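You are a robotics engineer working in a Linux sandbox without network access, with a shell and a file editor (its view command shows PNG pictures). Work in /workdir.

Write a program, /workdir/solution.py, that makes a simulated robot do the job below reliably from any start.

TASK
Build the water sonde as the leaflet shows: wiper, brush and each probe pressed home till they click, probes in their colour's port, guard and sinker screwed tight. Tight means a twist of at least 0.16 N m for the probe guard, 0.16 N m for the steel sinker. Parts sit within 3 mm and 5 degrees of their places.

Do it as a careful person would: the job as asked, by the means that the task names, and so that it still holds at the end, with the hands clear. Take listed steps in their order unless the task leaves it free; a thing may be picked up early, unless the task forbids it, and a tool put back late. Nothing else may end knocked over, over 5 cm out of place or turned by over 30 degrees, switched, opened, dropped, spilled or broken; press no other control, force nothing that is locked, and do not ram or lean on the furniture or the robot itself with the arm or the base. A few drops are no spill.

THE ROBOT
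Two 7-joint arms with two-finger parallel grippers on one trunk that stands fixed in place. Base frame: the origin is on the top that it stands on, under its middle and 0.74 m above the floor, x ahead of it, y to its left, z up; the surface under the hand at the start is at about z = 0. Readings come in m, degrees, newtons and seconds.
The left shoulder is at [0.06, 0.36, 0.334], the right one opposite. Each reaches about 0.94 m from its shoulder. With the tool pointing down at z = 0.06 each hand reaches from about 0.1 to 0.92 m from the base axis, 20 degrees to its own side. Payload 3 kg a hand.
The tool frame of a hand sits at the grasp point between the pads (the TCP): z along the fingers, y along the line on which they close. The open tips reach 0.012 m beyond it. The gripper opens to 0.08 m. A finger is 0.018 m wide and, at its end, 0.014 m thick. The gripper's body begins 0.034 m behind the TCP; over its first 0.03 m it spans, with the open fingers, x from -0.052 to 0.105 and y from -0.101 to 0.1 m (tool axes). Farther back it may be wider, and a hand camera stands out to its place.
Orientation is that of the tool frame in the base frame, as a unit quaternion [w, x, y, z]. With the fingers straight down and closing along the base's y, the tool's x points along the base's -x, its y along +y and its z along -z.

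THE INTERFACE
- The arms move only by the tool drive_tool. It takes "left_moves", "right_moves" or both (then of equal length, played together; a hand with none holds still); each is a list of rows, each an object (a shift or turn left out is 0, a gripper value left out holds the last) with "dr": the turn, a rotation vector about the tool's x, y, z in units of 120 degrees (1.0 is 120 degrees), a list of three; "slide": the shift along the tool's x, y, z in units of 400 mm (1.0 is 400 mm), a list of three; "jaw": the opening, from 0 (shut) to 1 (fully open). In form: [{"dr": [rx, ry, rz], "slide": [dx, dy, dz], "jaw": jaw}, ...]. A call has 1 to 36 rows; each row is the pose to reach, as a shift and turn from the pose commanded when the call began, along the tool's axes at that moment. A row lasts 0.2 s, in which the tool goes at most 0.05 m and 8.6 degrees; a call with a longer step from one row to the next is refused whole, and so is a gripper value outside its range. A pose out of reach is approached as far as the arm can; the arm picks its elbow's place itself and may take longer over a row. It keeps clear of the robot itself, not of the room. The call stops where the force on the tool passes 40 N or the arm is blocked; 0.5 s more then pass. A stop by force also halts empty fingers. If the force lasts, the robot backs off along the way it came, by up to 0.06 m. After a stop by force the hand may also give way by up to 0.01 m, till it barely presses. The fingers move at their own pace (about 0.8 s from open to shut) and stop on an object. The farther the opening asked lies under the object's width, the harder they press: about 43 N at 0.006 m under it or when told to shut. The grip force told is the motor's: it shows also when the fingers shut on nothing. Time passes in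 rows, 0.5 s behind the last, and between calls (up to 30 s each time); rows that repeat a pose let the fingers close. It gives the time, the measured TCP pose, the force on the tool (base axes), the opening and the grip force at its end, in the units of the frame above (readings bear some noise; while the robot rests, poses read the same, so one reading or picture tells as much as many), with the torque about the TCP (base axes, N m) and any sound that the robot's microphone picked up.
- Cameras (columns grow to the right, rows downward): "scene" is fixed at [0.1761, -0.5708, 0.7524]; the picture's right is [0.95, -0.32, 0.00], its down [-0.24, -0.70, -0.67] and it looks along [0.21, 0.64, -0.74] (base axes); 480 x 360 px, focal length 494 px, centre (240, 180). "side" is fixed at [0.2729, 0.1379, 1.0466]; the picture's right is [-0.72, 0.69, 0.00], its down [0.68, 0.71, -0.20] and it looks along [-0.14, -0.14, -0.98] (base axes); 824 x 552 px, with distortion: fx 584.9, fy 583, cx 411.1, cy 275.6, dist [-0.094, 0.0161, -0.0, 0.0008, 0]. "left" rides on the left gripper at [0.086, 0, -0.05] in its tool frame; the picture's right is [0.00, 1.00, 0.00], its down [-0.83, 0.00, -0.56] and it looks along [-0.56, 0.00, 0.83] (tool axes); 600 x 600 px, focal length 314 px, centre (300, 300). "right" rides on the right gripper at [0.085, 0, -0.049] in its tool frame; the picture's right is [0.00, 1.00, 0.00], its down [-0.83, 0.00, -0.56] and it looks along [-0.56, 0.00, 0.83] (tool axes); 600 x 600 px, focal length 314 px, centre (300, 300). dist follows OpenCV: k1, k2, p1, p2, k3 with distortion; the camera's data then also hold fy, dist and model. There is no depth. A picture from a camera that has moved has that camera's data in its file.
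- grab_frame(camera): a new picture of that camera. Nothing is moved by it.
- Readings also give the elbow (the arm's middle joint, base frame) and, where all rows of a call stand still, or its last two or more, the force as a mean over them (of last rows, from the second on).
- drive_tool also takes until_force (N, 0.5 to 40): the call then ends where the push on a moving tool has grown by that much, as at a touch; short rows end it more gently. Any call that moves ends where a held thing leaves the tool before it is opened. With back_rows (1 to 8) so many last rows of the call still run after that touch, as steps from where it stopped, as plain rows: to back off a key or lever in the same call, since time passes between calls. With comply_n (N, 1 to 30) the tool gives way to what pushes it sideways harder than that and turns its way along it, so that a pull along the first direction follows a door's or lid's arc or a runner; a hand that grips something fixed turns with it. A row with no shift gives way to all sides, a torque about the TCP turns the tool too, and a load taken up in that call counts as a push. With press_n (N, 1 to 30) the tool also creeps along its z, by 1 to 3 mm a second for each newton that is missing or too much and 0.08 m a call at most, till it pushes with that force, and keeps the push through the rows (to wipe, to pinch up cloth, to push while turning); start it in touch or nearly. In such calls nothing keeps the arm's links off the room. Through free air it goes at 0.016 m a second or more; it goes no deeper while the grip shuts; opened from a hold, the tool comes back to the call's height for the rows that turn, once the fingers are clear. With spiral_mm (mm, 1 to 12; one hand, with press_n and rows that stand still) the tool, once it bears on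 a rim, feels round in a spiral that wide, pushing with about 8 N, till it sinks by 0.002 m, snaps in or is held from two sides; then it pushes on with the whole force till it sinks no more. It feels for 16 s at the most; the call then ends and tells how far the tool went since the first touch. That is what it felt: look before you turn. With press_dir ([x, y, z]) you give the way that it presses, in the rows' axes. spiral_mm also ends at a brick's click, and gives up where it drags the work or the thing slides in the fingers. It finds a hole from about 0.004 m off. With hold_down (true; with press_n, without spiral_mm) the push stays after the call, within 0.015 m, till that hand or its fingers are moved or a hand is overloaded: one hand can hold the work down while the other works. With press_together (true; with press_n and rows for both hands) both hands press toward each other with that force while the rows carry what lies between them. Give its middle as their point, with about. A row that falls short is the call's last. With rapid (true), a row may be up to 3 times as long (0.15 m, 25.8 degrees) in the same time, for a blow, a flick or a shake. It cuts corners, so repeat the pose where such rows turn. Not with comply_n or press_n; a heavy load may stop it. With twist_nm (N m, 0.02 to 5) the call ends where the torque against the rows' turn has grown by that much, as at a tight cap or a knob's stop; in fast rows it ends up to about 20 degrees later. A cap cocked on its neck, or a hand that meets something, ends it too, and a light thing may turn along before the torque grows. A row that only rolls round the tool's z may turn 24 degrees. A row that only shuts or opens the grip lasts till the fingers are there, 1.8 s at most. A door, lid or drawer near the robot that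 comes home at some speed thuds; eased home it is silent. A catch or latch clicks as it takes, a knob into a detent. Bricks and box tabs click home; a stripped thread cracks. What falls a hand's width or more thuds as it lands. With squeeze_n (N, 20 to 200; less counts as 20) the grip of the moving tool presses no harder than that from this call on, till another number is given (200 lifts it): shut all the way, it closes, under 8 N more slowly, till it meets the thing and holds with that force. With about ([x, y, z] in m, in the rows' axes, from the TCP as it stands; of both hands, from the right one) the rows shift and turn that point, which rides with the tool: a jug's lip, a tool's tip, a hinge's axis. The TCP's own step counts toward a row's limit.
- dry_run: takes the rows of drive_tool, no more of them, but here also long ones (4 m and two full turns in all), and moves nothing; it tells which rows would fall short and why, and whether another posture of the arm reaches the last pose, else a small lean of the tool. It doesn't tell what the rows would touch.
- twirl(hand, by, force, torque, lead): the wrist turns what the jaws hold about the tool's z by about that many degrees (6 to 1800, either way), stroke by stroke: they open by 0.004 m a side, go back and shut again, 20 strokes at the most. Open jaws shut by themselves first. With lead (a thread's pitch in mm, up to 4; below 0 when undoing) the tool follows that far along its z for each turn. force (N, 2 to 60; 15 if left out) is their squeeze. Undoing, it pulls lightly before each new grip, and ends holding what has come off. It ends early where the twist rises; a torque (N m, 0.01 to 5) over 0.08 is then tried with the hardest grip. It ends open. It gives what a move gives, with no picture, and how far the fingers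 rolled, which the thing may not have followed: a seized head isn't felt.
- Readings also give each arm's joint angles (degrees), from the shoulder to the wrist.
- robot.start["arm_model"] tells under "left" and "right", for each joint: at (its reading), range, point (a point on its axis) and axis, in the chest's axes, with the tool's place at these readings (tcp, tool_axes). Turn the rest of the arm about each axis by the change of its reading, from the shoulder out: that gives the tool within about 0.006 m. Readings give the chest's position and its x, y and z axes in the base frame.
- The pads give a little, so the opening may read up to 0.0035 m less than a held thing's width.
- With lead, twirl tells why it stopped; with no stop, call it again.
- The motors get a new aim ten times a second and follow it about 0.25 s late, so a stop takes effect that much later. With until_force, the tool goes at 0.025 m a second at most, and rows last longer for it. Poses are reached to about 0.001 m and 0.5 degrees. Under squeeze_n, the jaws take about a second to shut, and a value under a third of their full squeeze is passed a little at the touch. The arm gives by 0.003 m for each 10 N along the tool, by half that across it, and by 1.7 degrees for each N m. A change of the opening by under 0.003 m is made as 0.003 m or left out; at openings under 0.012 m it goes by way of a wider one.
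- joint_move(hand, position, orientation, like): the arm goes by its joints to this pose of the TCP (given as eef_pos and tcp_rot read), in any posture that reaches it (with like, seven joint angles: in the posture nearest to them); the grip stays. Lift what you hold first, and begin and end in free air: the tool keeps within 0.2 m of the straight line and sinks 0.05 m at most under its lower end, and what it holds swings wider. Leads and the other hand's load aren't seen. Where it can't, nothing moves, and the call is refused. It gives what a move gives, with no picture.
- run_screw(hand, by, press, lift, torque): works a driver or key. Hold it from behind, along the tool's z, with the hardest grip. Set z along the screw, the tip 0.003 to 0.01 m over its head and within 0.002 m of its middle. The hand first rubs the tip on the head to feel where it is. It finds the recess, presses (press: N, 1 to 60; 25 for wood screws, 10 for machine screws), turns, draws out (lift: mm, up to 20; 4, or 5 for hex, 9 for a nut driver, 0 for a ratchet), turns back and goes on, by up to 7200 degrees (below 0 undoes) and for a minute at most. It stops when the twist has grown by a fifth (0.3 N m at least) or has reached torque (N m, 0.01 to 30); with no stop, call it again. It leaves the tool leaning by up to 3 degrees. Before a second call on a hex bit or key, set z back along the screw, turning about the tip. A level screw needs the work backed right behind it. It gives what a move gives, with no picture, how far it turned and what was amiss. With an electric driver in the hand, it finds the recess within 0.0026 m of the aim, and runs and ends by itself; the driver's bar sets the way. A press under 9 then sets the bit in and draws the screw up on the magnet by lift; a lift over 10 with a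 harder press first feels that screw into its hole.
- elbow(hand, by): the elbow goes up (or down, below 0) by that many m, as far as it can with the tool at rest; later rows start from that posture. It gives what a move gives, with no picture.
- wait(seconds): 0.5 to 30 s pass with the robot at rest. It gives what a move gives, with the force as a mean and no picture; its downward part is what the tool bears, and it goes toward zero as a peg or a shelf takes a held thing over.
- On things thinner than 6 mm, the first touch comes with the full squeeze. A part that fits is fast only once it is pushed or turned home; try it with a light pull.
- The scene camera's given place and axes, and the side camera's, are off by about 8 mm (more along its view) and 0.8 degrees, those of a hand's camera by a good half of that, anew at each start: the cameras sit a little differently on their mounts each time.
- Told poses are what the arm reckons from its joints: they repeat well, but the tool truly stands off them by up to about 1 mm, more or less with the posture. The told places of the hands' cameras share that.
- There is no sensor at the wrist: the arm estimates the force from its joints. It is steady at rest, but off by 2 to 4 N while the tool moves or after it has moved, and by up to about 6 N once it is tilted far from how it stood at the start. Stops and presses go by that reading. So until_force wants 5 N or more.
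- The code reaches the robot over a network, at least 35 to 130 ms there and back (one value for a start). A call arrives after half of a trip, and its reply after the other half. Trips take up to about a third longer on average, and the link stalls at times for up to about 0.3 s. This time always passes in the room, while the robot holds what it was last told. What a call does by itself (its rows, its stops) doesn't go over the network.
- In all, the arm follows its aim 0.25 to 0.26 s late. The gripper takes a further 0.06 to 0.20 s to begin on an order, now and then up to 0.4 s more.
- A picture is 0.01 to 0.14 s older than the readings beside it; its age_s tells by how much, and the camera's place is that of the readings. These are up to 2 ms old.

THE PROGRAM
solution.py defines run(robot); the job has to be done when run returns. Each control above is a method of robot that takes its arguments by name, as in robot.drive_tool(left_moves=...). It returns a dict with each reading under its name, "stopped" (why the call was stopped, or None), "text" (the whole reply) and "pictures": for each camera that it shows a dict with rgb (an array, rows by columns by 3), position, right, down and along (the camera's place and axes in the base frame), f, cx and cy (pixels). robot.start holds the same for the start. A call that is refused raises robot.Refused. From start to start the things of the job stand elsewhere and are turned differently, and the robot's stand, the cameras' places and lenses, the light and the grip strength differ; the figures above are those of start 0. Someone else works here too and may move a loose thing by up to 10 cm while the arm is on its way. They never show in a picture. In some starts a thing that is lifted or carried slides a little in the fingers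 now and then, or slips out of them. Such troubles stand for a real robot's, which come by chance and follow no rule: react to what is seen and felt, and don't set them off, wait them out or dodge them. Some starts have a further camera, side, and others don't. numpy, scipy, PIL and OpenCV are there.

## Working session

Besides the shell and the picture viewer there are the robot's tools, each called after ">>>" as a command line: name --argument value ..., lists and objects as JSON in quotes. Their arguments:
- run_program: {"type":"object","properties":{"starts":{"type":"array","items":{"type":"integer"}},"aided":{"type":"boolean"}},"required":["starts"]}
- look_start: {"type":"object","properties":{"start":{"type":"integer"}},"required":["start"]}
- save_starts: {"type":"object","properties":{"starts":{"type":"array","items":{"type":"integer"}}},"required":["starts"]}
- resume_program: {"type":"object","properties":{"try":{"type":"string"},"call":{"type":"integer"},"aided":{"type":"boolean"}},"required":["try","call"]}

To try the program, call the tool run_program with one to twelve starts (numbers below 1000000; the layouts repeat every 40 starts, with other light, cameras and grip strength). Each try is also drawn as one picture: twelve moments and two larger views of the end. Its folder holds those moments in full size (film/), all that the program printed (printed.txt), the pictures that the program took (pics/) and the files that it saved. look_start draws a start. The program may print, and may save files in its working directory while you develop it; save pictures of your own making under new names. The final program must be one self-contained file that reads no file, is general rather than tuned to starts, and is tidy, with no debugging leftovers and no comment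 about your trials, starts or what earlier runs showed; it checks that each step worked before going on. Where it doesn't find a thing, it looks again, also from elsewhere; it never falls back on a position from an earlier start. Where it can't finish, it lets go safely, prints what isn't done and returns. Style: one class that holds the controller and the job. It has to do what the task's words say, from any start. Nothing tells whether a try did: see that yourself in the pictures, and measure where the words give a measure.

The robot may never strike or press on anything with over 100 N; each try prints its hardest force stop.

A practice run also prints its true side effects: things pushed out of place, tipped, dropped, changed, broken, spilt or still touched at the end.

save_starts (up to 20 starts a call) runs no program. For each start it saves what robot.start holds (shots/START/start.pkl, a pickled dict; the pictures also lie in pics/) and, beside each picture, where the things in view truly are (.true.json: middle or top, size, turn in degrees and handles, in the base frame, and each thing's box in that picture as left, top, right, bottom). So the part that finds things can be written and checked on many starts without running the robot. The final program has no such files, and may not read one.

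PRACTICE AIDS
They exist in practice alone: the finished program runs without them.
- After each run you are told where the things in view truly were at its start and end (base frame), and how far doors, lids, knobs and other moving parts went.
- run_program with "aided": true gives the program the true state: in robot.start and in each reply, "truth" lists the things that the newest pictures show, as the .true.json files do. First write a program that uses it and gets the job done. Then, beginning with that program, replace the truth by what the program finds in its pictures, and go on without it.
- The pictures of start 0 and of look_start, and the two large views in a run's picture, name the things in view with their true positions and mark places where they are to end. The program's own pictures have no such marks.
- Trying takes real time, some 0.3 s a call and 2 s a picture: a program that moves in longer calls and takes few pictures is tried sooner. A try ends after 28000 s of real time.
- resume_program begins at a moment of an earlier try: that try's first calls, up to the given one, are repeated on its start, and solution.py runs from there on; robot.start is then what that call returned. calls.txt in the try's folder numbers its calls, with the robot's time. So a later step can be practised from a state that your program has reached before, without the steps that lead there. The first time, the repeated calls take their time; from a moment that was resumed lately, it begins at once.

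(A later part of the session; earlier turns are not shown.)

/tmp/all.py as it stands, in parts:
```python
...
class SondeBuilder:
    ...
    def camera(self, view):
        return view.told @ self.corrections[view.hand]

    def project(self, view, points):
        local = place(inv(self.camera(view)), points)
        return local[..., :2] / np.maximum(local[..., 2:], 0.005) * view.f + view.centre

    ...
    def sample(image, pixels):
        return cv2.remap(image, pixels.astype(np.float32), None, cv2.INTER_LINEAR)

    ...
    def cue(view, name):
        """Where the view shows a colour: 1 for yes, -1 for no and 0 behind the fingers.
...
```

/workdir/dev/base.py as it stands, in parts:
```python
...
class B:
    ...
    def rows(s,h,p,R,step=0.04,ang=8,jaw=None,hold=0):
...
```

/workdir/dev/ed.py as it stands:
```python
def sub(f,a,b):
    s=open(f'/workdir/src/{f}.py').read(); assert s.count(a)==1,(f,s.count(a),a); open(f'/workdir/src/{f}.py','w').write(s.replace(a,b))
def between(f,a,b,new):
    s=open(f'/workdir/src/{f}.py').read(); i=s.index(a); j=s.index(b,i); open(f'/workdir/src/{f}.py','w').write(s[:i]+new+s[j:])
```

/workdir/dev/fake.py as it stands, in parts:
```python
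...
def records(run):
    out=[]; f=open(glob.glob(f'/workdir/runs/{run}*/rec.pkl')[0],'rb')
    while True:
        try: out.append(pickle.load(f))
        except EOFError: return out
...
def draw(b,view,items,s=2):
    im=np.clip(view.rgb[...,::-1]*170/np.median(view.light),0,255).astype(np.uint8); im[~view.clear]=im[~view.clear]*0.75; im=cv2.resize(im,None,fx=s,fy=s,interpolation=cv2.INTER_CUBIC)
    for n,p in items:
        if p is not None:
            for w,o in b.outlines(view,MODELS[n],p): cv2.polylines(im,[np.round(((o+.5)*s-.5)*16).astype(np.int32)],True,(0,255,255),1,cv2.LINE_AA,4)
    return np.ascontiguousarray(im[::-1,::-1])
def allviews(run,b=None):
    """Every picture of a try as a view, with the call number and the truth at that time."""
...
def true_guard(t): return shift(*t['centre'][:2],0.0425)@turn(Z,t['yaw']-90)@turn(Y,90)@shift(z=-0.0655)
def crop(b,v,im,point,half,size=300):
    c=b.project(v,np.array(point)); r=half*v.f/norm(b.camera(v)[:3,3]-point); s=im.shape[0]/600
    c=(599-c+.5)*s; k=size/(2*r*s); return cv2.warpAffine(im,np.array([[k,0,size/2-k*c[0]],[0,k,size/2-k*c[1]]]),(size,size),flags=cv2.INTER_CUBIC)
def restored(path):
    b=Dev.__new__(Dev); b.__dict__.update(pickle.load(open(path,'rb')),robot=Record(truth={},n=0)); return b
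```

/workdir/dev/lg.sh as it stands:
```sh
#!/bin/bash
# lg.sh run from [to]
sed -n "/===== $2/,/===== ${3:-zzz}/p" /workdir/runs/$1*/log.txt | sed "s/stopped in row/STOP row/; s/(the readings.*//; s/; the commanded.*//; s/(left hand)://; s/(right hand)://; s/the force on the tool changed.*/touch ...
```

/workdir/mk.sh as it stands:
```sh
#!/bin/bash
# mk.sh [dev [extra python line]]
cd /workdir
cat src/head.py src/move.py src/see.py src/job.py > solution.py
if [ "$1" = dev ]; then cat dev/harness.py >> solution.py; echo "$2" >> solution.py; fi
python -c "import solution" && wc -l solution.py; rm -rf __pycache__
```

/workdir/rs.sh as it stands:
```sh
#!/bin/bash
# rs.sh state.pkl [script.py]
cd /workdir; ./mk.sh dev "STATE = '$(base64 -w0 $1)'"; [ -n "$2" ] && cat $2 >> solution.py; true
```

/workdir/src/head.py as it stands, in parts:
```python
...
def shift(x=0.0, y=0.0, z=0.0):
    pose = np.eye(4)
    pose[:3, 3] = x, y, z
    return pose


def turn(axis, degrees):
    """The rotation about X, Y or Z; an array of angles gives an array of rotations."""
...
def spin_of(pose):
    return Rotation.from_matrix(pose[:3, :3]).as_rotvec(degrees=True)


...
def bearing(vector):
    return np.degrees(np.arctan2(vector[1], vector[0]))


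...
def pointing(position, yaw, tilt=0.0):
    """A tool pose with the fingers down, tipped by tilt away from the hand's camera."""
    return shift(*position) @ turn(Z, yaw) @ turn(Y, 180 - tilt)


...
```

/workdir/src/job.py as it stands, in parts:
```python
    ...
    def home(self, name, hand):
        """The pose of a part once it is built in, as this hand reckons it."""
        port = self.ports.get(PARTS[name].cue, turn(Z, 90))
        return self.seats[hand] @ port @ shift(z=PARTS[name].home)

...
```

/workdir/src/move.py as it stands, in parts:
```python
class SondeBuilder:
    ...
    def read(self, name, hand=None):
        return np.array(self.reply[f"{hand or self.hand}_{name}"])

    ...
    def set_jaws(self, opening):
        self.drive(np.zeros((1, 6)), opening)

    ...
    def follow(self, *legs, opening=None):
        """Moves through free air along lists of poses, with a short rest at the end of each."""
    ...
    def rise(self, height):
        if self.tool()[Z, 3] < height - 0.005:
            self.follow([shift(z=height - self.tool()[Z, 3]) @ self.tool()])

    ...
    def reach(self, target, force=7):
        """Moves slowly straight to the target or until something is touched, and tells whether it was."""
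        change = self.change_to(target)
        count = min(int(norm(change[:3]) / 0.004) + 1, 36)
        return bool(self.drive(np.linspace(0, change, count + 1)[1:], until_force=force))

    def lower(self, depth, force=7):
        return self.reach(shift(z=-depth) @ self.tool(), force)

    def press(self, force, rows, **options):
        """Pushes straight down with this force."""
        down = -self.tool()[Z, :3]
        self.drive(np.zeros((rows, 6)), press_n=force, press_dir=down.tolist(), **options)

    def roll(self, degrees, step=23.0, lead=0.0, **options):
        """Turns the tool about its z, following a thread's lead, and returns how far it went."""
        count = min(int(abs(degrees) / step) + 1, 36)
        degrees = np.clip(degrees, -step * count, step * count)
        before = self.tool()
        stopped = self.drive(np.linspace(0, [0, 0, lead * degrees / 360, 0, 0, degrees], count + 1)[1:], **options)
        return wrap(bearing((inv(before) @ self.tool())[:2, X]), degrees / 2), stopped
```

View /workdir/runs/022_start48/film.png

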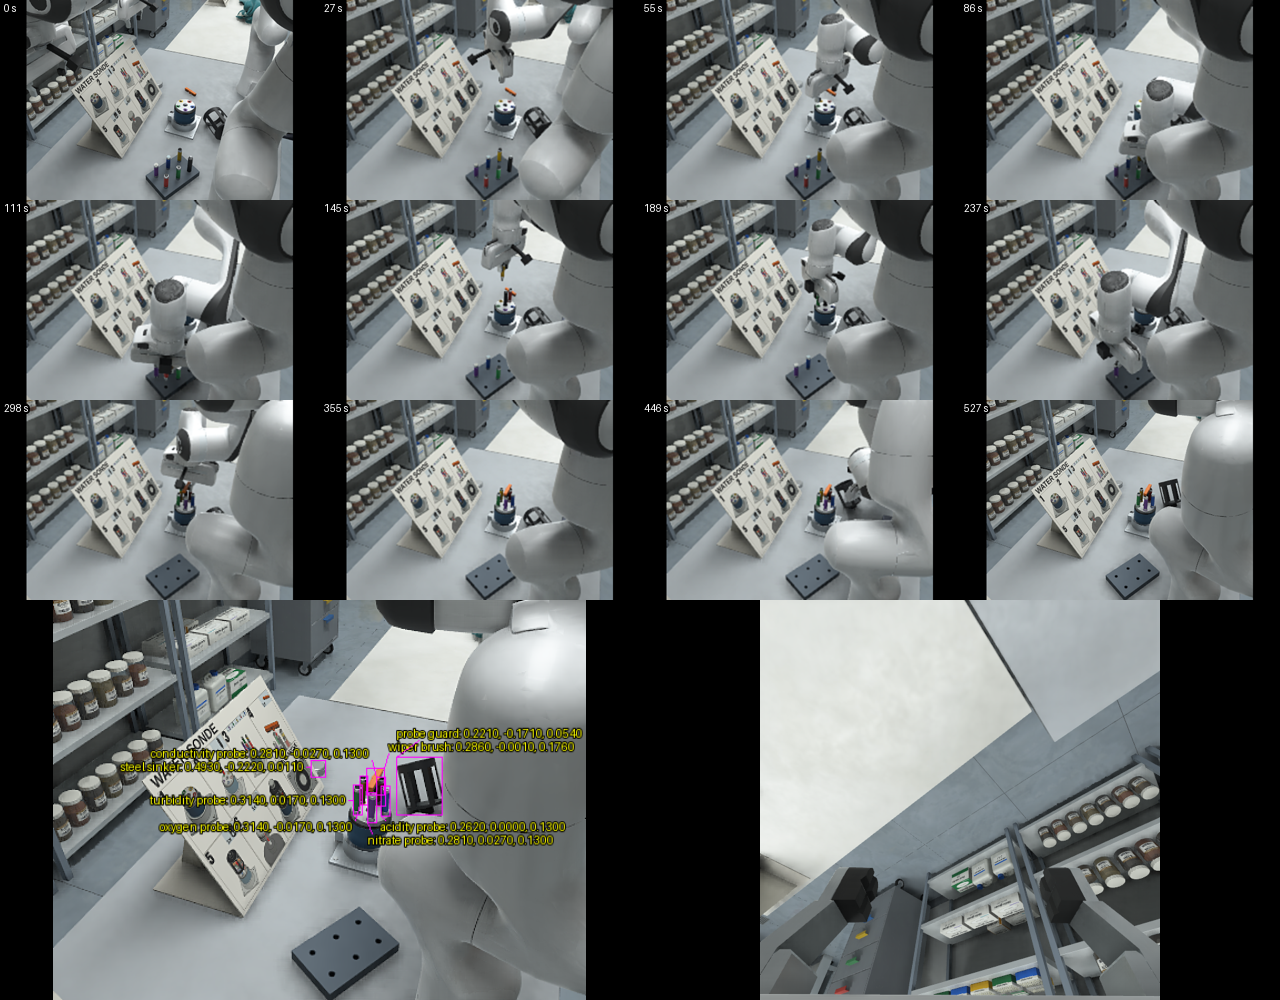

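```bash
cd /workdir/dev && cat > t5.py <<'EOF'
from fake import *
b,V=allviews('022_start48',restored('/workdir/runs/022_start48/state_171.pkl')); V={v.n:v for v in V}
ims=[]
for n in(173,175,183):
    v=V[n]; t=v.truth['probe guard']; G=true_guard(dict(t,yaw=t['yaw']+7.6)); ims.append(draw(b,v,[('guard',G)],1))
cv2.imwrite('/tmp/g.png',np.hstack(ims))
last=None
for n,(name,kw,r) in enumerate(records('022_start48')):
    T={t['name']:t for t in (r.get('truth') or [])} if not isinstance(r,str) else {}
    s=[(k[:7],T[k]['centre'],T[k]['tilt']) for k in('wiper motor','wiper brush') if k in T]
    if n>45 and len(s)==2 and s!=last and (n>150 or n<55): print(n,s); last=s
EOF
python t5.py; ../dev/lg.sh 022_start49 guard | grep -v "^  #" | head -50
```

```text
46 [('wiper m', [0.291, 0.001, 0.155], 0), ('wiper b', [0.327, -0.224, 0.008], 0)]
47 [('wiper m', [0.291, 0.001, 0.142], 1), ('wiper b', [0.327, -0.224, 0.008], 0)]
48 [('wiper m', [0.291, 0.001, 0.135], 2), ('wiper b', [0.327, -0.224, 0.008], 0)]
50 [('wiper m', [0.29, 0.001, 0.135], 1), ('wiper b', [0.327, -0.224, 0.008], 0)]
151 [('wiper m', [0.29, 0.001, 0.135], 1), ('wiper b', [0.327, -0.225, 0.008], 0)]
152 [('wiper m', [0.29, 0.001, 0.135], 1), ('wiper b', [0.326, -0.225, 0.057], 1)]
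153 [('wiper m', [0.29, 0.001, 0.135], 1), ('wiper b', [0.289, 0.0, 0.209], 1)]
156 [('wiper m', [0.29, 0.001, 0.135], 1), ('wiper b', [0.289, -0.001, 0.193], 1)]
157 [('wiper m', [0.29, 0.0, 0.135], 1), ('wiper b', [0.289, -0.001, 0.185], 1)]
158 [('wiper m', [0.291, -0.001, 0.135], 2), ('wiper b', [0.291, -0.004, 0.185], 3)]
159 [('wiper m', [0.291, 0.0, 0.135], 1), ('wiper b', [0.29, -0.002, 0.184], 3)]
160 [('wiper m', [0.291, -0.001, 0.135], 2), ('wiper b', [0.29, -0.003, 0.185], 3)]
161 [('wiper m', [0.291, 0.0, 0.135], 1), ('wiper b', [0.29, -0.002, 0.184], 3)]
162 [('wiper m', [0.291, 0.0, 0.135], 1), ('wiper b', [0.289, -0.001, 0.284], 3)]
163 [('wiper m', [0.291, 0.0, 0.135], 1), ('wiper b', [0.289, -0.001, 0.209], 2)]
166 [('wiper m', [0.291, 0.0, 0.135], 1), ('wiper b', [0.29, -0.001, 0.195], 3)]
167 [('wiper m', [0.29, -0.001, 0.135], 1), ('wiper b', [0.289, -0.001, 0.177], 2)]
168 [('wiper m', [0.29, -0.002, 0.135], 2), ('wiper b', [0.29, -0.003, 0.176], 2)]
169 [('wiper m', [0.29, -0.001, 0.135], 1), ('wiper b', [0.289, -0.001, 0.176], 1)]
170 [('wiper m', [0.288, -0.001, 0.135], 3), ('wiper b', [0.286, -0.001, 0.176], 3)]
===== guard after call 158
find guard [160, 162] r0.51 err[27.3 7.6 -0.5] yaw 15.6 true -82.0 tilt 90
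note guard [ 0.3672 -0.6981  0.0425] err[27.3 7.6 -0.5] yaw 15.6 true -82.0 tilt 90
find sinker [160, 162] r0.68 err[-0.1 2.0 0.0] yaw 0.0 true 115.0 tilt 0
note sinker [ 0.2479 -0.692   0.    ] err[-0.1 2.0 0.0] yaw 0.0 true 115.0 tilt 0
plan guard 0 None 0.0s
plan guard 4 right tilt 55 w 0.0125 cost 9.2 0.6s
hover guard #165 r0.37 d [0.4 0.4 0. ] err[27.7 7.7 -0.5] yaw 15.4 true -82.0 tilt 90
RECOVER guard
find guard [172, 174] r0.63 err[-1.3 0.6 -0.5] yaw -148.8 true 121.0 tilt 90
note guard [ 0.3857 -0.7015  0.0425] err[-1.3 0.6 -0.5] yaw -148.8 true 121.0 tilt 90
find sinker [172, 174] r0.66 err[-0.4 2.0 0.0] yaw 0.0 true 115.0 tilt 0
note sinker [ 0.2476 -0.692   0.    ] err[-0.4 2.0 0.0] yaw 0.0 true 115.0 tilt 0
plan guard 0 None 0.0s
plan guard 4 right tilt 35 w 0.0315 cost 4.9 0.3s
hover guard #178 r0.53 d [-0.1 -0.9  0. ] err[-1.5 -0.0 -0.5] yaw -149.1 true 121.0 tilt 90
note guard [ 0.4297 -0.6111  0.0003] err[-0.3 -0.8 -0.2] yaw 89.7 true -24.0 tilt 0
find guard [192, 194] r0.75 err[-0.8 0.5 -0.5] yaw 0.0 true -24.0 tilt 0
note guard [ 0.4292 -0.6095  0.    ] err[-0.8 0.5 -0.5] yaw 0.0 true -24.0 tilt 0
find sinker [192, 194] r0.66 err[-0.5 1.9 0.0] yaw 0.0 true 115.0 tilt 0
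note sinker [ 0.2475 -0.6921  0.    ] err[-0.5 1.9 0.0] yaw 0.0 true 115.0 tilt 0
plan guard 0 right tilt 0 w 0.0315 cost 3.8 0.5s
hover guard #198 r0.77 d [ 0.8 -0.4  0. ] err[-0.1 0.2 -0.5] yaw 0.0 true -24.0 tilt 0
held guard #205 r0.47 d [-0.7 -0.1 -0.4] err[-0.7 -0.4 -0.9] yaw -36.6 true -60.0 tilt 0
note guard [ 0.2894 -0.5499  0.0993] err[-0.7 0.1 -0.2] yaw -36.2 true -60.0 tilt 0
===== sinker after call 243
find sinker [246, 248] r0.68 err[-0.8 1.0 0.0] yaw 0.0 true 115.0 tilt 0
note sinker [ 0.2472 -0.693   0.    ] err[-0.8 1.0 0.0] yaw 0.0 true 115.0 tilt 0
plan sinker 0 right tilt 12 w 0.042 cost 3.6 4.1s
hover sinker #252 r0.39 d [ 0.2 -2.   0. ] err[-0.6 -1.0 0.0] yaw 0.0 true 115.0 tilt 0
held sinker #259 r0.23 d [0.5 0.1 1.5] err[-0.1 -0.1 1.0] yaw 53.2 true 172.0 tilt 1
note sinker [ 0.2901 -0.55    0.2196] err[0.1 0.0 1.6] yaw 53.7 true 172.0 tilt 0
```

View /tmp/g.png

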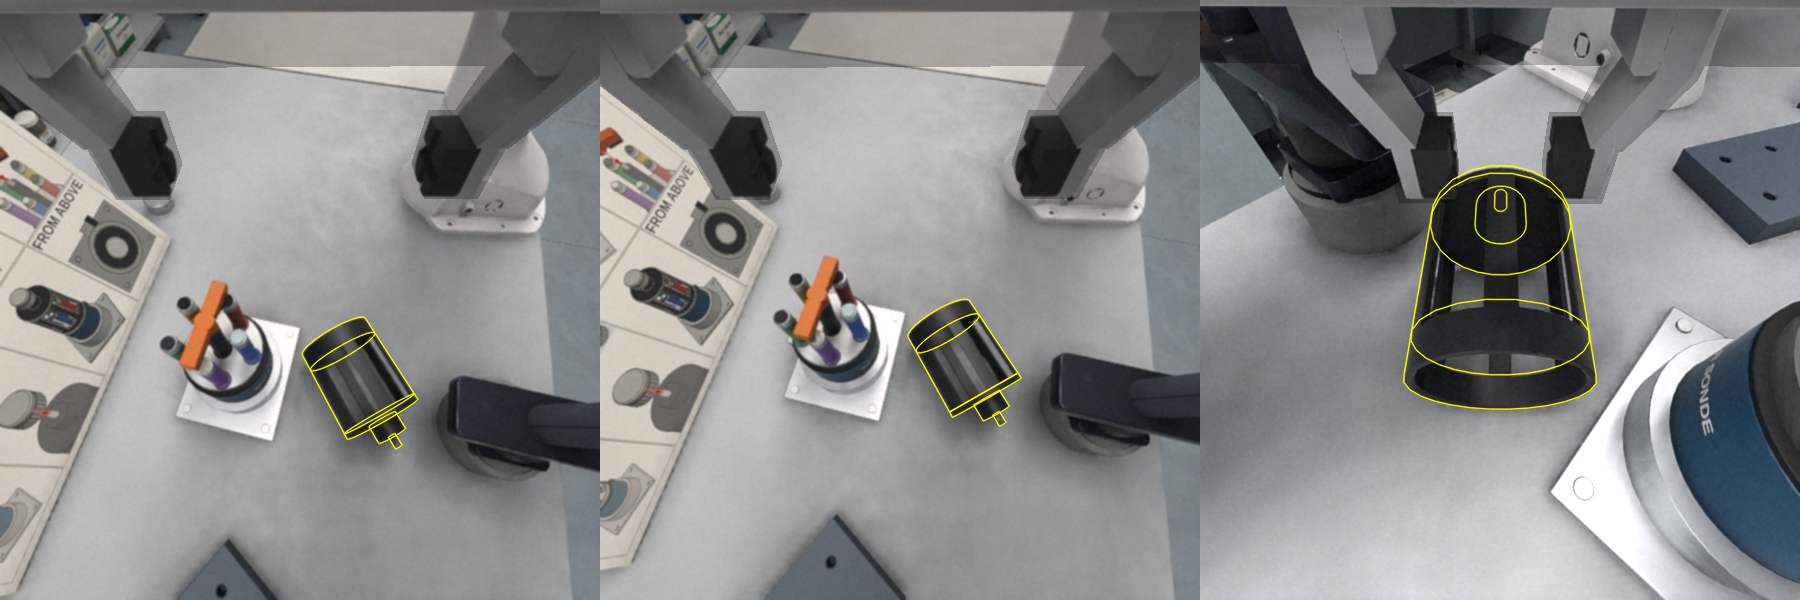

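```bash
cd /workdir && cat > dev/e1.py <<'EOF'
def SCRIPT(b):
    def show(tag):
        b.robot.grab_frame(camera='left'); T=b.robot.truth
        print(tag,b.tool()[:3,3].round(4),b.read('force').round(0),[(T[k]['centre'],T[k]['tilt'],T[k]['yaw']) for k in('wiper motor','wiper brush')])
    show('start'); c=b.home('brush','left')[:3,3]+(0,0,0.0145); yaw=bearing(b.tool()[:2,X]); print(c,yaw)
    P=lambda x=0,y=0,z=0: pointing(c+(x,y,z),yaw)
    b.set_jaws(0.035); b.reach(P(z=0.02)); b.reach(P()); b.set_jaws(0); show('shut'); b.set_jaws(0.022); show('open')
    for d in((0.003,0),(-0.003,0),(0,0)):
        b.follow([P()]); b.set_jaws(0); b.follow([P(*d)]); show(f'held {d}'); b.set_jaws(0.03); show('open')
    b.set_jaws(0); b.follow([P(0,0.003)]); show('held y'); b.set_jaws(0.03); show('open')
    b.set_jaws(0); b.follow([P(0,-0.003)]); show('held -y'); b.set_jaws(0.03); show('open')
    b.set_jaws(0); print(b.lower(-0.005,8)); show('pull'); b.press(10,4); show('press'); b.press(2,4); b.set_jaws(0.03); show('open')
    b.set_jaws(0); b.roll(20,4,twist_nm=0.2); show('roll'); b.set_jaws(0.03); show('open')
    b.rise(0.3)
    tool=b.tool(); rows=[]
    for a in range(30,331,30):
        v=spin_of(turn(Z,a)); rows.append({'dr':list(v/120)})
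    print(b.robot.dry_run(left_moves=rows)['text'][:500])
    print(b.robot.dry_run(left_moves=rows[:4])['text'][:500])
    print(b.robot.dry_run(left_moves=[{'dr':[0,0,-a/120]} for a in range(30,331,30)])['text'][:500])
EOF
./rs.sh runs/022_start48/state_171.pkl dev/e1.py
```

```text
1211 solution.py
```

>>> resume_program --try "022_start48" --call 171 --aided true

```text
start 48: the program ran to its end; ended at 332 s after 3 calls; force stops 0; side effects: none; picture: runs/023_start48/film.png
truly, at the start (base frame, m): wiper motor middle [0.199, 0.227, 0.052], turned -120.0 degrees; acidity probe middle [0.268, 0.245, 0.047], turned -120.0 degrees; conductivity probe middle [0.249, 0.314, 0.047], turned -120.0 degrees; oxygen probe middle [0.243, 0.202, 0.047], turned -120.0 degrees; turbidity probe middle [0.224, 0.27, 0.047], turned -120.0 degrees; nitrate probe middle [0.292, 0.289, 0.047], turned -120.0 degrees; wiper brush middle [0.327, -0.224, 0.008], turned -29.0 degrees; probe guard middle [0.144, -0.006, 0.043], turned -147.0 degrees; steel sinker middle [0.493, -0.222, 0.011], turned -131.0 degrees; leaflet middle [0.541, 0.048, 0.133], turned -88.0 degrees; bleed knob middle [0.39, 0.46, 0.01], turned -90.0 degrees; extraction cartridge middle [0.295, 0.441, 0.047], turned -90.0 degrees; vacuum gauge middle [0.4, 0.55, 0.017], turned -90.0 degrees; extraction cartridge middle [0.295, 0.487, 0.047], turned -90.0 degrees; extraction cartridge middle [0.295, 0.533, 0.047], turned -90.0 degrees
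truly, at the end (base frame, m): wiper motor middle [0.288, -0.001, 0.135], turned -145.0 degrees; acidity probe middle [0.262, 0.0, 0.13], turned 169.0 degrees; conductivity probe middle [0.281, -0.027, 0.13], turned -155.0 degrees; oxygen probe middle [0.314, -0.017, 0.13], turned 160.0 degrees; turbidity probe middle [0.314, 0.017, 0.13], turned 141.0 degrees; nitrate probe middle [0.281, 0.027, 0.13], turned -72.0 degrees; wiper brush middle [0.286, -0.001, 0.176], turned -90.0 degrees; probe guard middle [0.144, -0.006, 0.043], turned -147.0 degrees; steel sinker middle [0.493, -0.222, 0.011], turned -131.0 degrees; leaflet middle [0.541, 0.048, 0.133], turned -88.0 degrees; probe block middle [0.246, 0.258, 0.011], turned -120.0 degrees
start [ 0.2898 -0.0009  0.2319] [ 1.  1. -1.] [([0.288, -0.001, 0.135], 3, -145.0), ([0.286, -0.001, 0.176], 3, -90.0)]
[ 0.2892 -0.0004  0.1825] 89.0275921681741
each(P()); b.set_jaws(0); show('shut'); b.set_jaws(0.022); show('open')
                       ~~~~~~~^^^^^^^^^^^
  File "solution.py", line 402, in reach
    return bool(self.drive(np.linspace(0, change, count + 1)[1:], until_force=force))
                ~~~~~~~~~~^^^^^^^^^^^^^^^^^^^^^^^^^^^^^^^^^^^^^^^^^^^^^^^^^^^^^^^^^^
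  File "solution.py", line 300, in drive
    self.reply = self.robot.drive_tool(**{f"{self.hand}_moves": rows}, **options)
                 ~~~~~~~~~~~~~~~~~~~~~^^^^^^^^^^^^^^^^^^^^^^^^^^^^^^^^^^^^^^^^^^^
  File "solution.py", line 1149, in call
    try: l = getattr(s.r, name)(**kw)
             ~~~~~~~~~~~~~~~~~~^^^^^^
           ~~~~~~~~~~~~^^
Refused: row 1 steps farther than a row can; nothing moved

time 332.2
```

```bash
cd /workdir && sed -i "s/yaw=bearing(b.tool()\[:2,X\])/yaw=bearing(b.tool()[:2,X])+180/" dev/e1.py && cd dev && python - <<'EOF'
from ed import *
sub('move','count = min(int(norm(change[:3]) / 0.004) + 1, 36)','count = min(int(max(norm(change[:3]) / 0.004, norm(change[3:]) / 4)) + 1, 36)')
EOF
cd ..; ./rs.sh runs/022_start48/state_171.pkl dev/e1.py
```

```text
1211 solution.py
```

>>> resume_program --try "022_start48" --call 171 --aided true

```text
start 48: the program ran to its end; ended at 371 s after 53 calls; force stops 0; side effects: none; picture: runs/024_start48/film.png
truly, at the start (base frame, m): wiper motor middle [0.199, 0.227, 0.052], turned -120.0 degrees; acidity probe middle [0.268, 0.245, 0.047], turned -120.0 degrees; conductivity probe middle [0.249, 0.314, 0.047], turned -120.0 degrees; oxygen probe middle [0.243, 0.202, 0.047], turned -120.0 degrees; turbidity probe middle [0.224, 0.27, 0.047], turned -120.0 degrees; nitrate probe middle [0.292, 0.289, 0.047], turned -120.0 degrees; wiper brush middle [0.327, -0.224, 0.008], turned -29.0 degrees; probe guard middle [0.144, -0.006, 0.043], turned -147.0 degrees; steel sinker middle [0.493, -0.222, 0.011], turned -131.0 degrees; leaflet middle [0.541, 0.048, 0.133], turned -88.0 degrees; bleed knob middle [0.39, 0.46, 0.01], turned -90.0 degrees; extraction cartridge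 middle [0.295, 0.441, 0.047], turned -90.0 degrees; vacuum gauge middle [0.4, 0.55, 0.017], turned -90.0 degrees; extraction cartridge middle [0.295, 0.487, 0.047], turned -90.0 degrees; extraction cartridge middle [0.295, 0.533, 0.047], turned -90.0 degrees
truly, at the end (base frame, m): wiper motor middle [0.29, -0.001, 0.135], turned -165.0 degrees; acidity probe middle [0.262, 0.0, 0.13], turned 169.0 degrees; conductivity probe middle [0.281, -0.027, 0.13], turned -155.0 degrees; oxygen probe middle [0.314, -0.017, 0.13], turned 160.0 degrees; turbidity probe middle [0.314, 0.017, 0.13], turned 141.0 degrees; nitrate probe middle [0.281, 0.027, 0.13], turned -72.0 degrees; wiper brush middle [0.289, -0.002, 0.176], turned -109.0 degrees; probe guard middle [0.144, -0.006, 0.043], turned -147.0 degrees; steel sinker middle [0.493, -0.222, 0.011], turned -131.0 degrees; leaflet middle [0.541, 0.048, 0.133], turned -88.0 degrees; probe block middle [0.246, 0.258, 0.011], turned -120.0 degrees
start [ 0.2898 -0.0009  0.2319] [ 1.  1. -1.] [([0.288, -0.001, 0.135], 3, -145.0), ([0.286, -0.001, 0.176], 3, -90.0)]
[ 0.2892 -0.0004  0.1825] 269.0275921681741
shut [ 0.2892 -0.0004  0.1827] [ 1. -1.  0.] [([0.289, 0.0, 0.135], 1, -145.0), ([0.289, -0.001, 0.176], 1, -90.0)]
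open [ 0.2891 -0.0004  0.1826] [ 0. -1.  0.] [([0.289, 0.0, 0.135], 1, -145.0), ([0.289, -0.001, 0.176], 1, -90.0)]
held (0.003, 0) [ 0.2907 -0.0006  0.1827] [-3.  0.  0.] [([0.29, -0.001, 0.135], 1, -145.0), ([0.291, -0.001, 0.176], 1, -90.0)]
open [ 0.2926 -0.0007  0.1826] [-1.  0. -1.] [([0.29, 0.0, 0.135], 1, -145.0), ([0.291, -0.001, 0.176], 1, -90.0)]
held (-0.003, 0) [ 0.2873 -0.0004  0.1828] [5. 2. 2.] [([0.289, 0.0, 0.135], 2, -145.0), ([0.287, -0.001, 0.176], 2, -90.0)]
open [ 0.2874 -0.0002  0.1827] [2. 0. 0.] [([0.289, 0.0, 0.135], 2, -145.0), ([0.287, -0.001, 0.176], 2, -90.0)]
held (0, 0) [0.2887 0.     0.1818] [ 0. -1. -3.] [([0.289, 0.0, 0.135], 1, -145.0), ([0.289, 0.001, 0.176], 1, -90.0)]
open [0.2886 0.0002 0.1827] [-0.  0. -1.] [([0.289, 0.0, 0.135], 1, -145.0), ([0.288, 0.001, 0.176], 1, -90.0)]
held y [0.2893 0.0019 0.1826] [-0. -1.  2.] [([0.29, 0.001, 0.135], 2, -145.0), ([0.289, 0.002, 0.176], 2, -89.0)]
open [0.2893 0.0023 0.1822] [ 0.  0. -1.] [([0.29, 0.001, 0.135], 2, -145.0), ([0.289, 0.002, 0.176], 2, -89.0)]
held -y [ 0.2897 -0.0029  0.1823] [ 1.  4. -1.] [([0.29, -0.001, 0.135], 2, -145.0), ([0.29, -0.003, 0.176], 2, -90.0)]
open [ 0.2897 -0.0033  0.1823] [1. 2. 0.] [([0.29, -0.001, 0.135], 2, -145.0), ([0.29, -0.003, 0.176], 2, -90.0)]
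True
pull [ 0.2897 -0.0029  0.1824] [ 0.  1. -0.] [([0.29, -0.001, 0.135], 2, -145.0), ([0.29, -0.002, 0.176], 2, -90.0)]
press [ 0.2901 -0.0037  0.1823] [-0.  1.  9.] [([0.29, -0.002, 0.135], 2, -145.0), ([0.29, -0.003, 0.176], 2, -90.0)]
open [ 0.2898 -0.0032  0.1812] [ 0. -1.  0.] [([0.29, -0.001, 0.135], 2, -145.0), ([0.29, -0.003, 0.176], 2, -90.0)]
roll [ 0.2895 -0.0029  0.1812] [-0.  1.  0.] [([0.29, -0.001, 0.135], 2, -164.0), ([0.289, -0.002, 0.176], 2, -109.0)]
open [ 0.2895 -0.003   0.1812] [-0.  0.  0.] [([0.29, -0.001, 0.135], 2, -165.0), ([0.289, -0.002, 0.176], 2, -109.0)]
every row is in reach
every row is in reach
left hand would fall short: row 8, 9, 10, 11 (row 8: the arm would meet the robot's body; short by 0.0 m and 23.0 degrees; another posture of the arm reaches the last pose)
time 370.7
```

```bash
cd /workdir/dev && cat > t5.py <<'EOF'
from fake import *
rows=[]
for run,st,ns in(('022_start0',243,(245,250,258)),('022_start49',243,(246,252,259))):
    b,V=allviews(run,restored(f'/workdir/runs/{run}/state_{st}.pkl')); V={v.n:v for v in V}; ims=[]
    for n in ns:
        v=V[n]; c=np.array(v.truth['steel sinker']['centre']); G=shift(*c-(0,0,0.011))
        ims+=[crop(b,v,draw(b,v,it,3),c,0.04,320) for it in([],[('sinker',G)])]
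    rows.append(np.hstack(ims))
cv2.imwrite('/tmp/g.png',np.vstack(rows))
EOF
python t5.py
```

```text
(no output)
```

View /tmp/g.png

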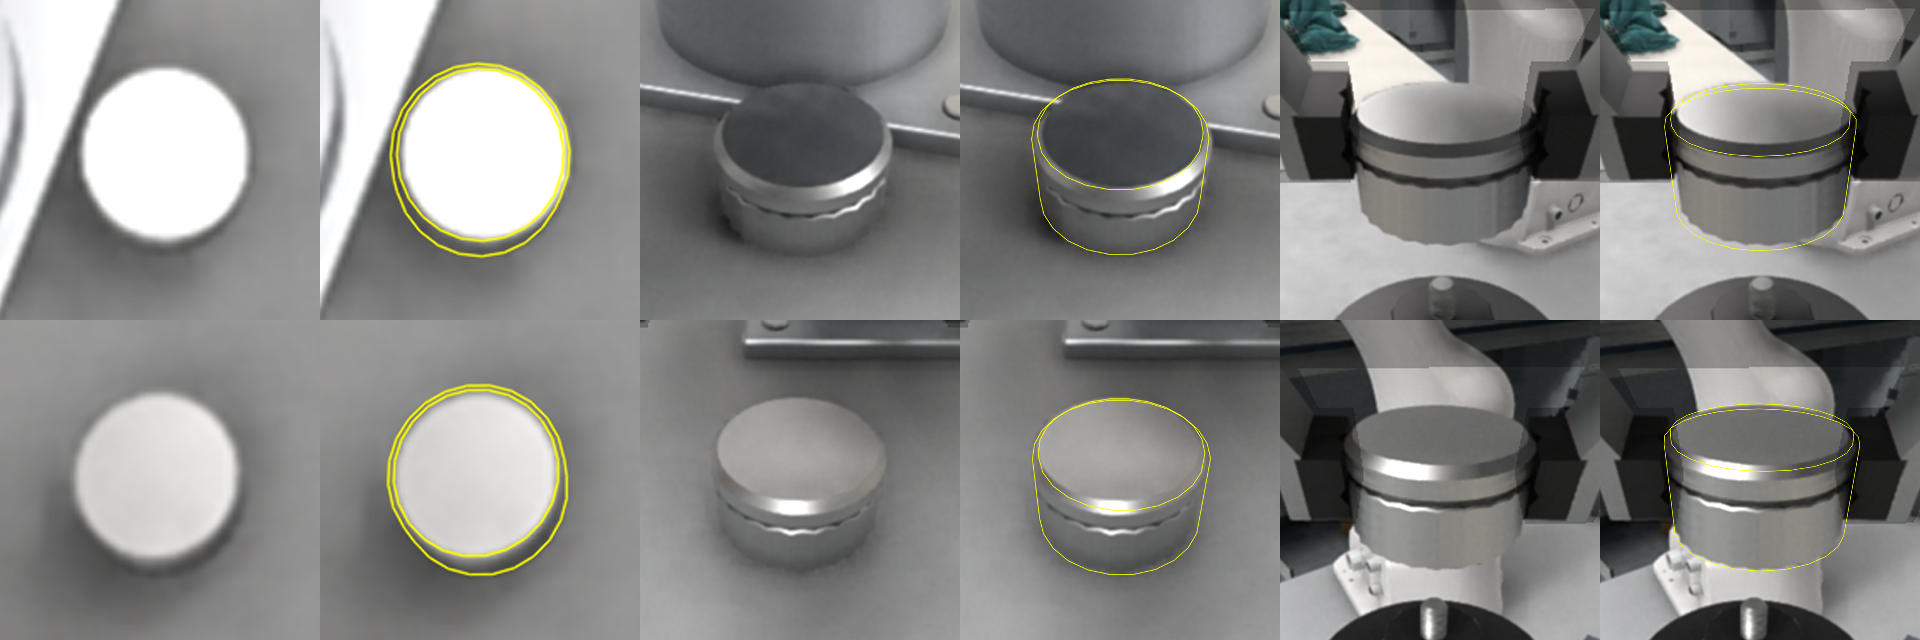

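```bash
cd /workdir/dev && cat > t5.py <<'EOF'
from fake import *
ang=np.radians(np.arange(0,360,3))
def ring(b,v,c,r,z,near=False):
    P=np.c_[c[0]+r*np.cos(ang),c[1]+r*np.sin(ang),np.full(len(ang),c[2]+z)]; px=b.project(v,P); t=np.roll(px,-1,0)-np.roll(px,1,0); t/=norm(t,axis=1,keepdims=True)
    s=b.sample(b.cue(v,'edges'),px[None])[0]; a=np.abs(s[:,0]*t[:,1]-s[:,1]*t[:,0])
    if near: e=b.camera(v)[:2,3]-c[:2]; a=a[(P[:,:2]-c[:2])@e>0.3*r*norm(e)]
    return np.sqrt(a).mean()
for run,st,ns in(('022_start0',243,(250,)),('022_start49',243,(252,))):
    b,V=allviews(run,restored(f'/workdir/runs/{run}/state_{st}.pkl')); V={v.n:v for v in V}
    for n in ns:
        v=V[n]; c=np.array(v.truth['steel sinker']['centre'])-(0,0,0.011)
        best=max((ring(b,v,c+(x,y,0),r,0.022),x,y,r) for x in np.arange(-.002,.002,.0002) for y in np.arange(-.002,.002,.0002) for r in np.arange(.017,.021,.0002)); print(np.round(best,4))
        c=c+(best[1],best[2],0)
        for r in(0.02,0.0205,0.021): print(r,' '.join(f"{z*1e3:.1f}:{ring(b,v,c,r,z,True)*100:.0f}" for z in np.arange(-0.001,0.0225,0.0005)))
EOF
python t5.py
```

```text
[ 0.3531 -0.001  -0.001   0.0188]
0.02 -1.0:21 -0.5:18 0.0:14 0.5:11 1.0:14 1.5:15 2.0:16 2.5:16 3.0:16 3.5:16 4.0:16 4.5:15 5.0:15 5.5:14 6.0:13 6.5:12 7.0:12 7.5:11 8.0:12 8.5:12 9.0:12 9.5:14 10.0:16 10.5:18 11.0:22 11.5:25 12.0:26 12.5:26 13.0:26 13.5:28 14.0:27 14.5:30 15.0:28 15.5:24 16.0:18 16.5:17 17.0:22 17.5:27 18.0:30 18.5:30 19.0:26 19.5:20 20.0:14 20.5:10 21.0:9 21.5:8 22.0:13
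0.0205 -1.0:21 -0.5:21 0.0:20 0.5:17 1.0:13 1.5:14 2.0:15 2.5:16 3.0:16 3.5:16 4.0:16 4.5:16 5.0:16 5.5:15 6.0:14 6.5:14 7.0:13 7.5:12 8.0:11 8.5:11 9.0:11 9.5:11 10.0:11 10.5:13 11.0:15 11.5:20 12.0:24 12.5:28 13.0:28 13.5:25 14.0:25 14.5:24 15.0:28 15.5:29 16.0:25 16.5:19 17.0:13 17.5:19 18.0:25 18.5:30 19.0:32 19.5:30 20.0:24 20.5:18 21.0:13 21.5:11 22.0:9
0.021 -1.0:18 -0.5:19 0.0:20 0.5:21 1.0:19 1.5:15 2.0:14 2.5:16 3.0:16 3.5:16 4.0:17 4.5:17 5.0:17 5.5:16 6.0:16 6.5:15 7.0:15 7.5:14 8.0:13 8.5:12 9.0:12 9.5:11 10.0:10 10.5:10 11.0:11 11.5:13 12.0:17 12.5:21 13.0:27 13.5:30 14.0:29 14.5:26 15.0:24 15.5:25 16.0:27 16.5:26 17.0:21 17.5:14 18.0:14 18.5:21 19.0:28 19.5:32 20.0:32 20.5:28 21.0:23 21.5:17 22.0:14
[ 0.2673 -0.0008  0.0008  0.019 ]
0.02 -1.0:18 -0.5:16 0.0:13 0.5:8 1.0:8 1.5:11 2.0:12 2.5:13 3.0:14 3.5:14 4.0:14 4.5:14 5.0:13 5.5:12 6.0:10 6.5:9 7.0:9 7.5:9 8.0:9 8.5:9 9.0:9 9.5:8 10.0:8 10.5:9 11.0:12 11.5:17 12.0:21 12.5:23 13.0:20 13.5:20 14.0:22 14.5:23 15.0:21 15.5:18 16.0:14 16.5:9 17.0:11 17.5:17 18.0:23 18.5:26 19.0:25 19.5:19 20.0:13 20.5:8 21.0:7 21.5:6 22.0:10
0.0205 -1.0:18 -0.5:19 0.0:18 0.5:16 1.0:12 1.5:10 2.0:10 2.5:12 3.0:13 3.5:14 4.0:14 4.5:14 5.0:14 5.5:13 6.0:12 6.5:11 7.0:10 7.5:9 8.0:9 8.5:9 9.0:9 9.5:9 10.0:9 10.5:8 11.0:8 11.5:11 12.0:15 12.5:20 13.0:22 13.5:20 14.0:20 14.5:22 15.0:21 15.5:20 16.0:19 16.5:16 17.0:11 17.5:9 18.0:15 18.5:21 19.0:26 19.5:26 20.0:21 20.5:15 21.0:10 21.5:8 22.0:7
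0.021 -1.0:16 -0.5:17 0.0:18 0.5:19 1.0:18 1.5:15 2.0:12 2.5:12 3.0:12 3.5:13 4.0:14 4.5:14 5.0:14 5.5:14 6.0:14 6.5:13 7.0:12 7.5:11 8.0:10 8.5:10 9.0:10 9.5:10 10.0:10 10.5:9 11.0:9 11.5:9 12.0:10 12.5:14 13.0:18 13.5:22 14.0:20 14.5:20 15.0:23 15.5:20 16.0:19 16.5:19 17.0:16 17.5:11 18.0:9 18.5:13 19.0:19 19.5:25 20.0:26 20.5:23 21.0:17 21.5:11 22.0:9
```

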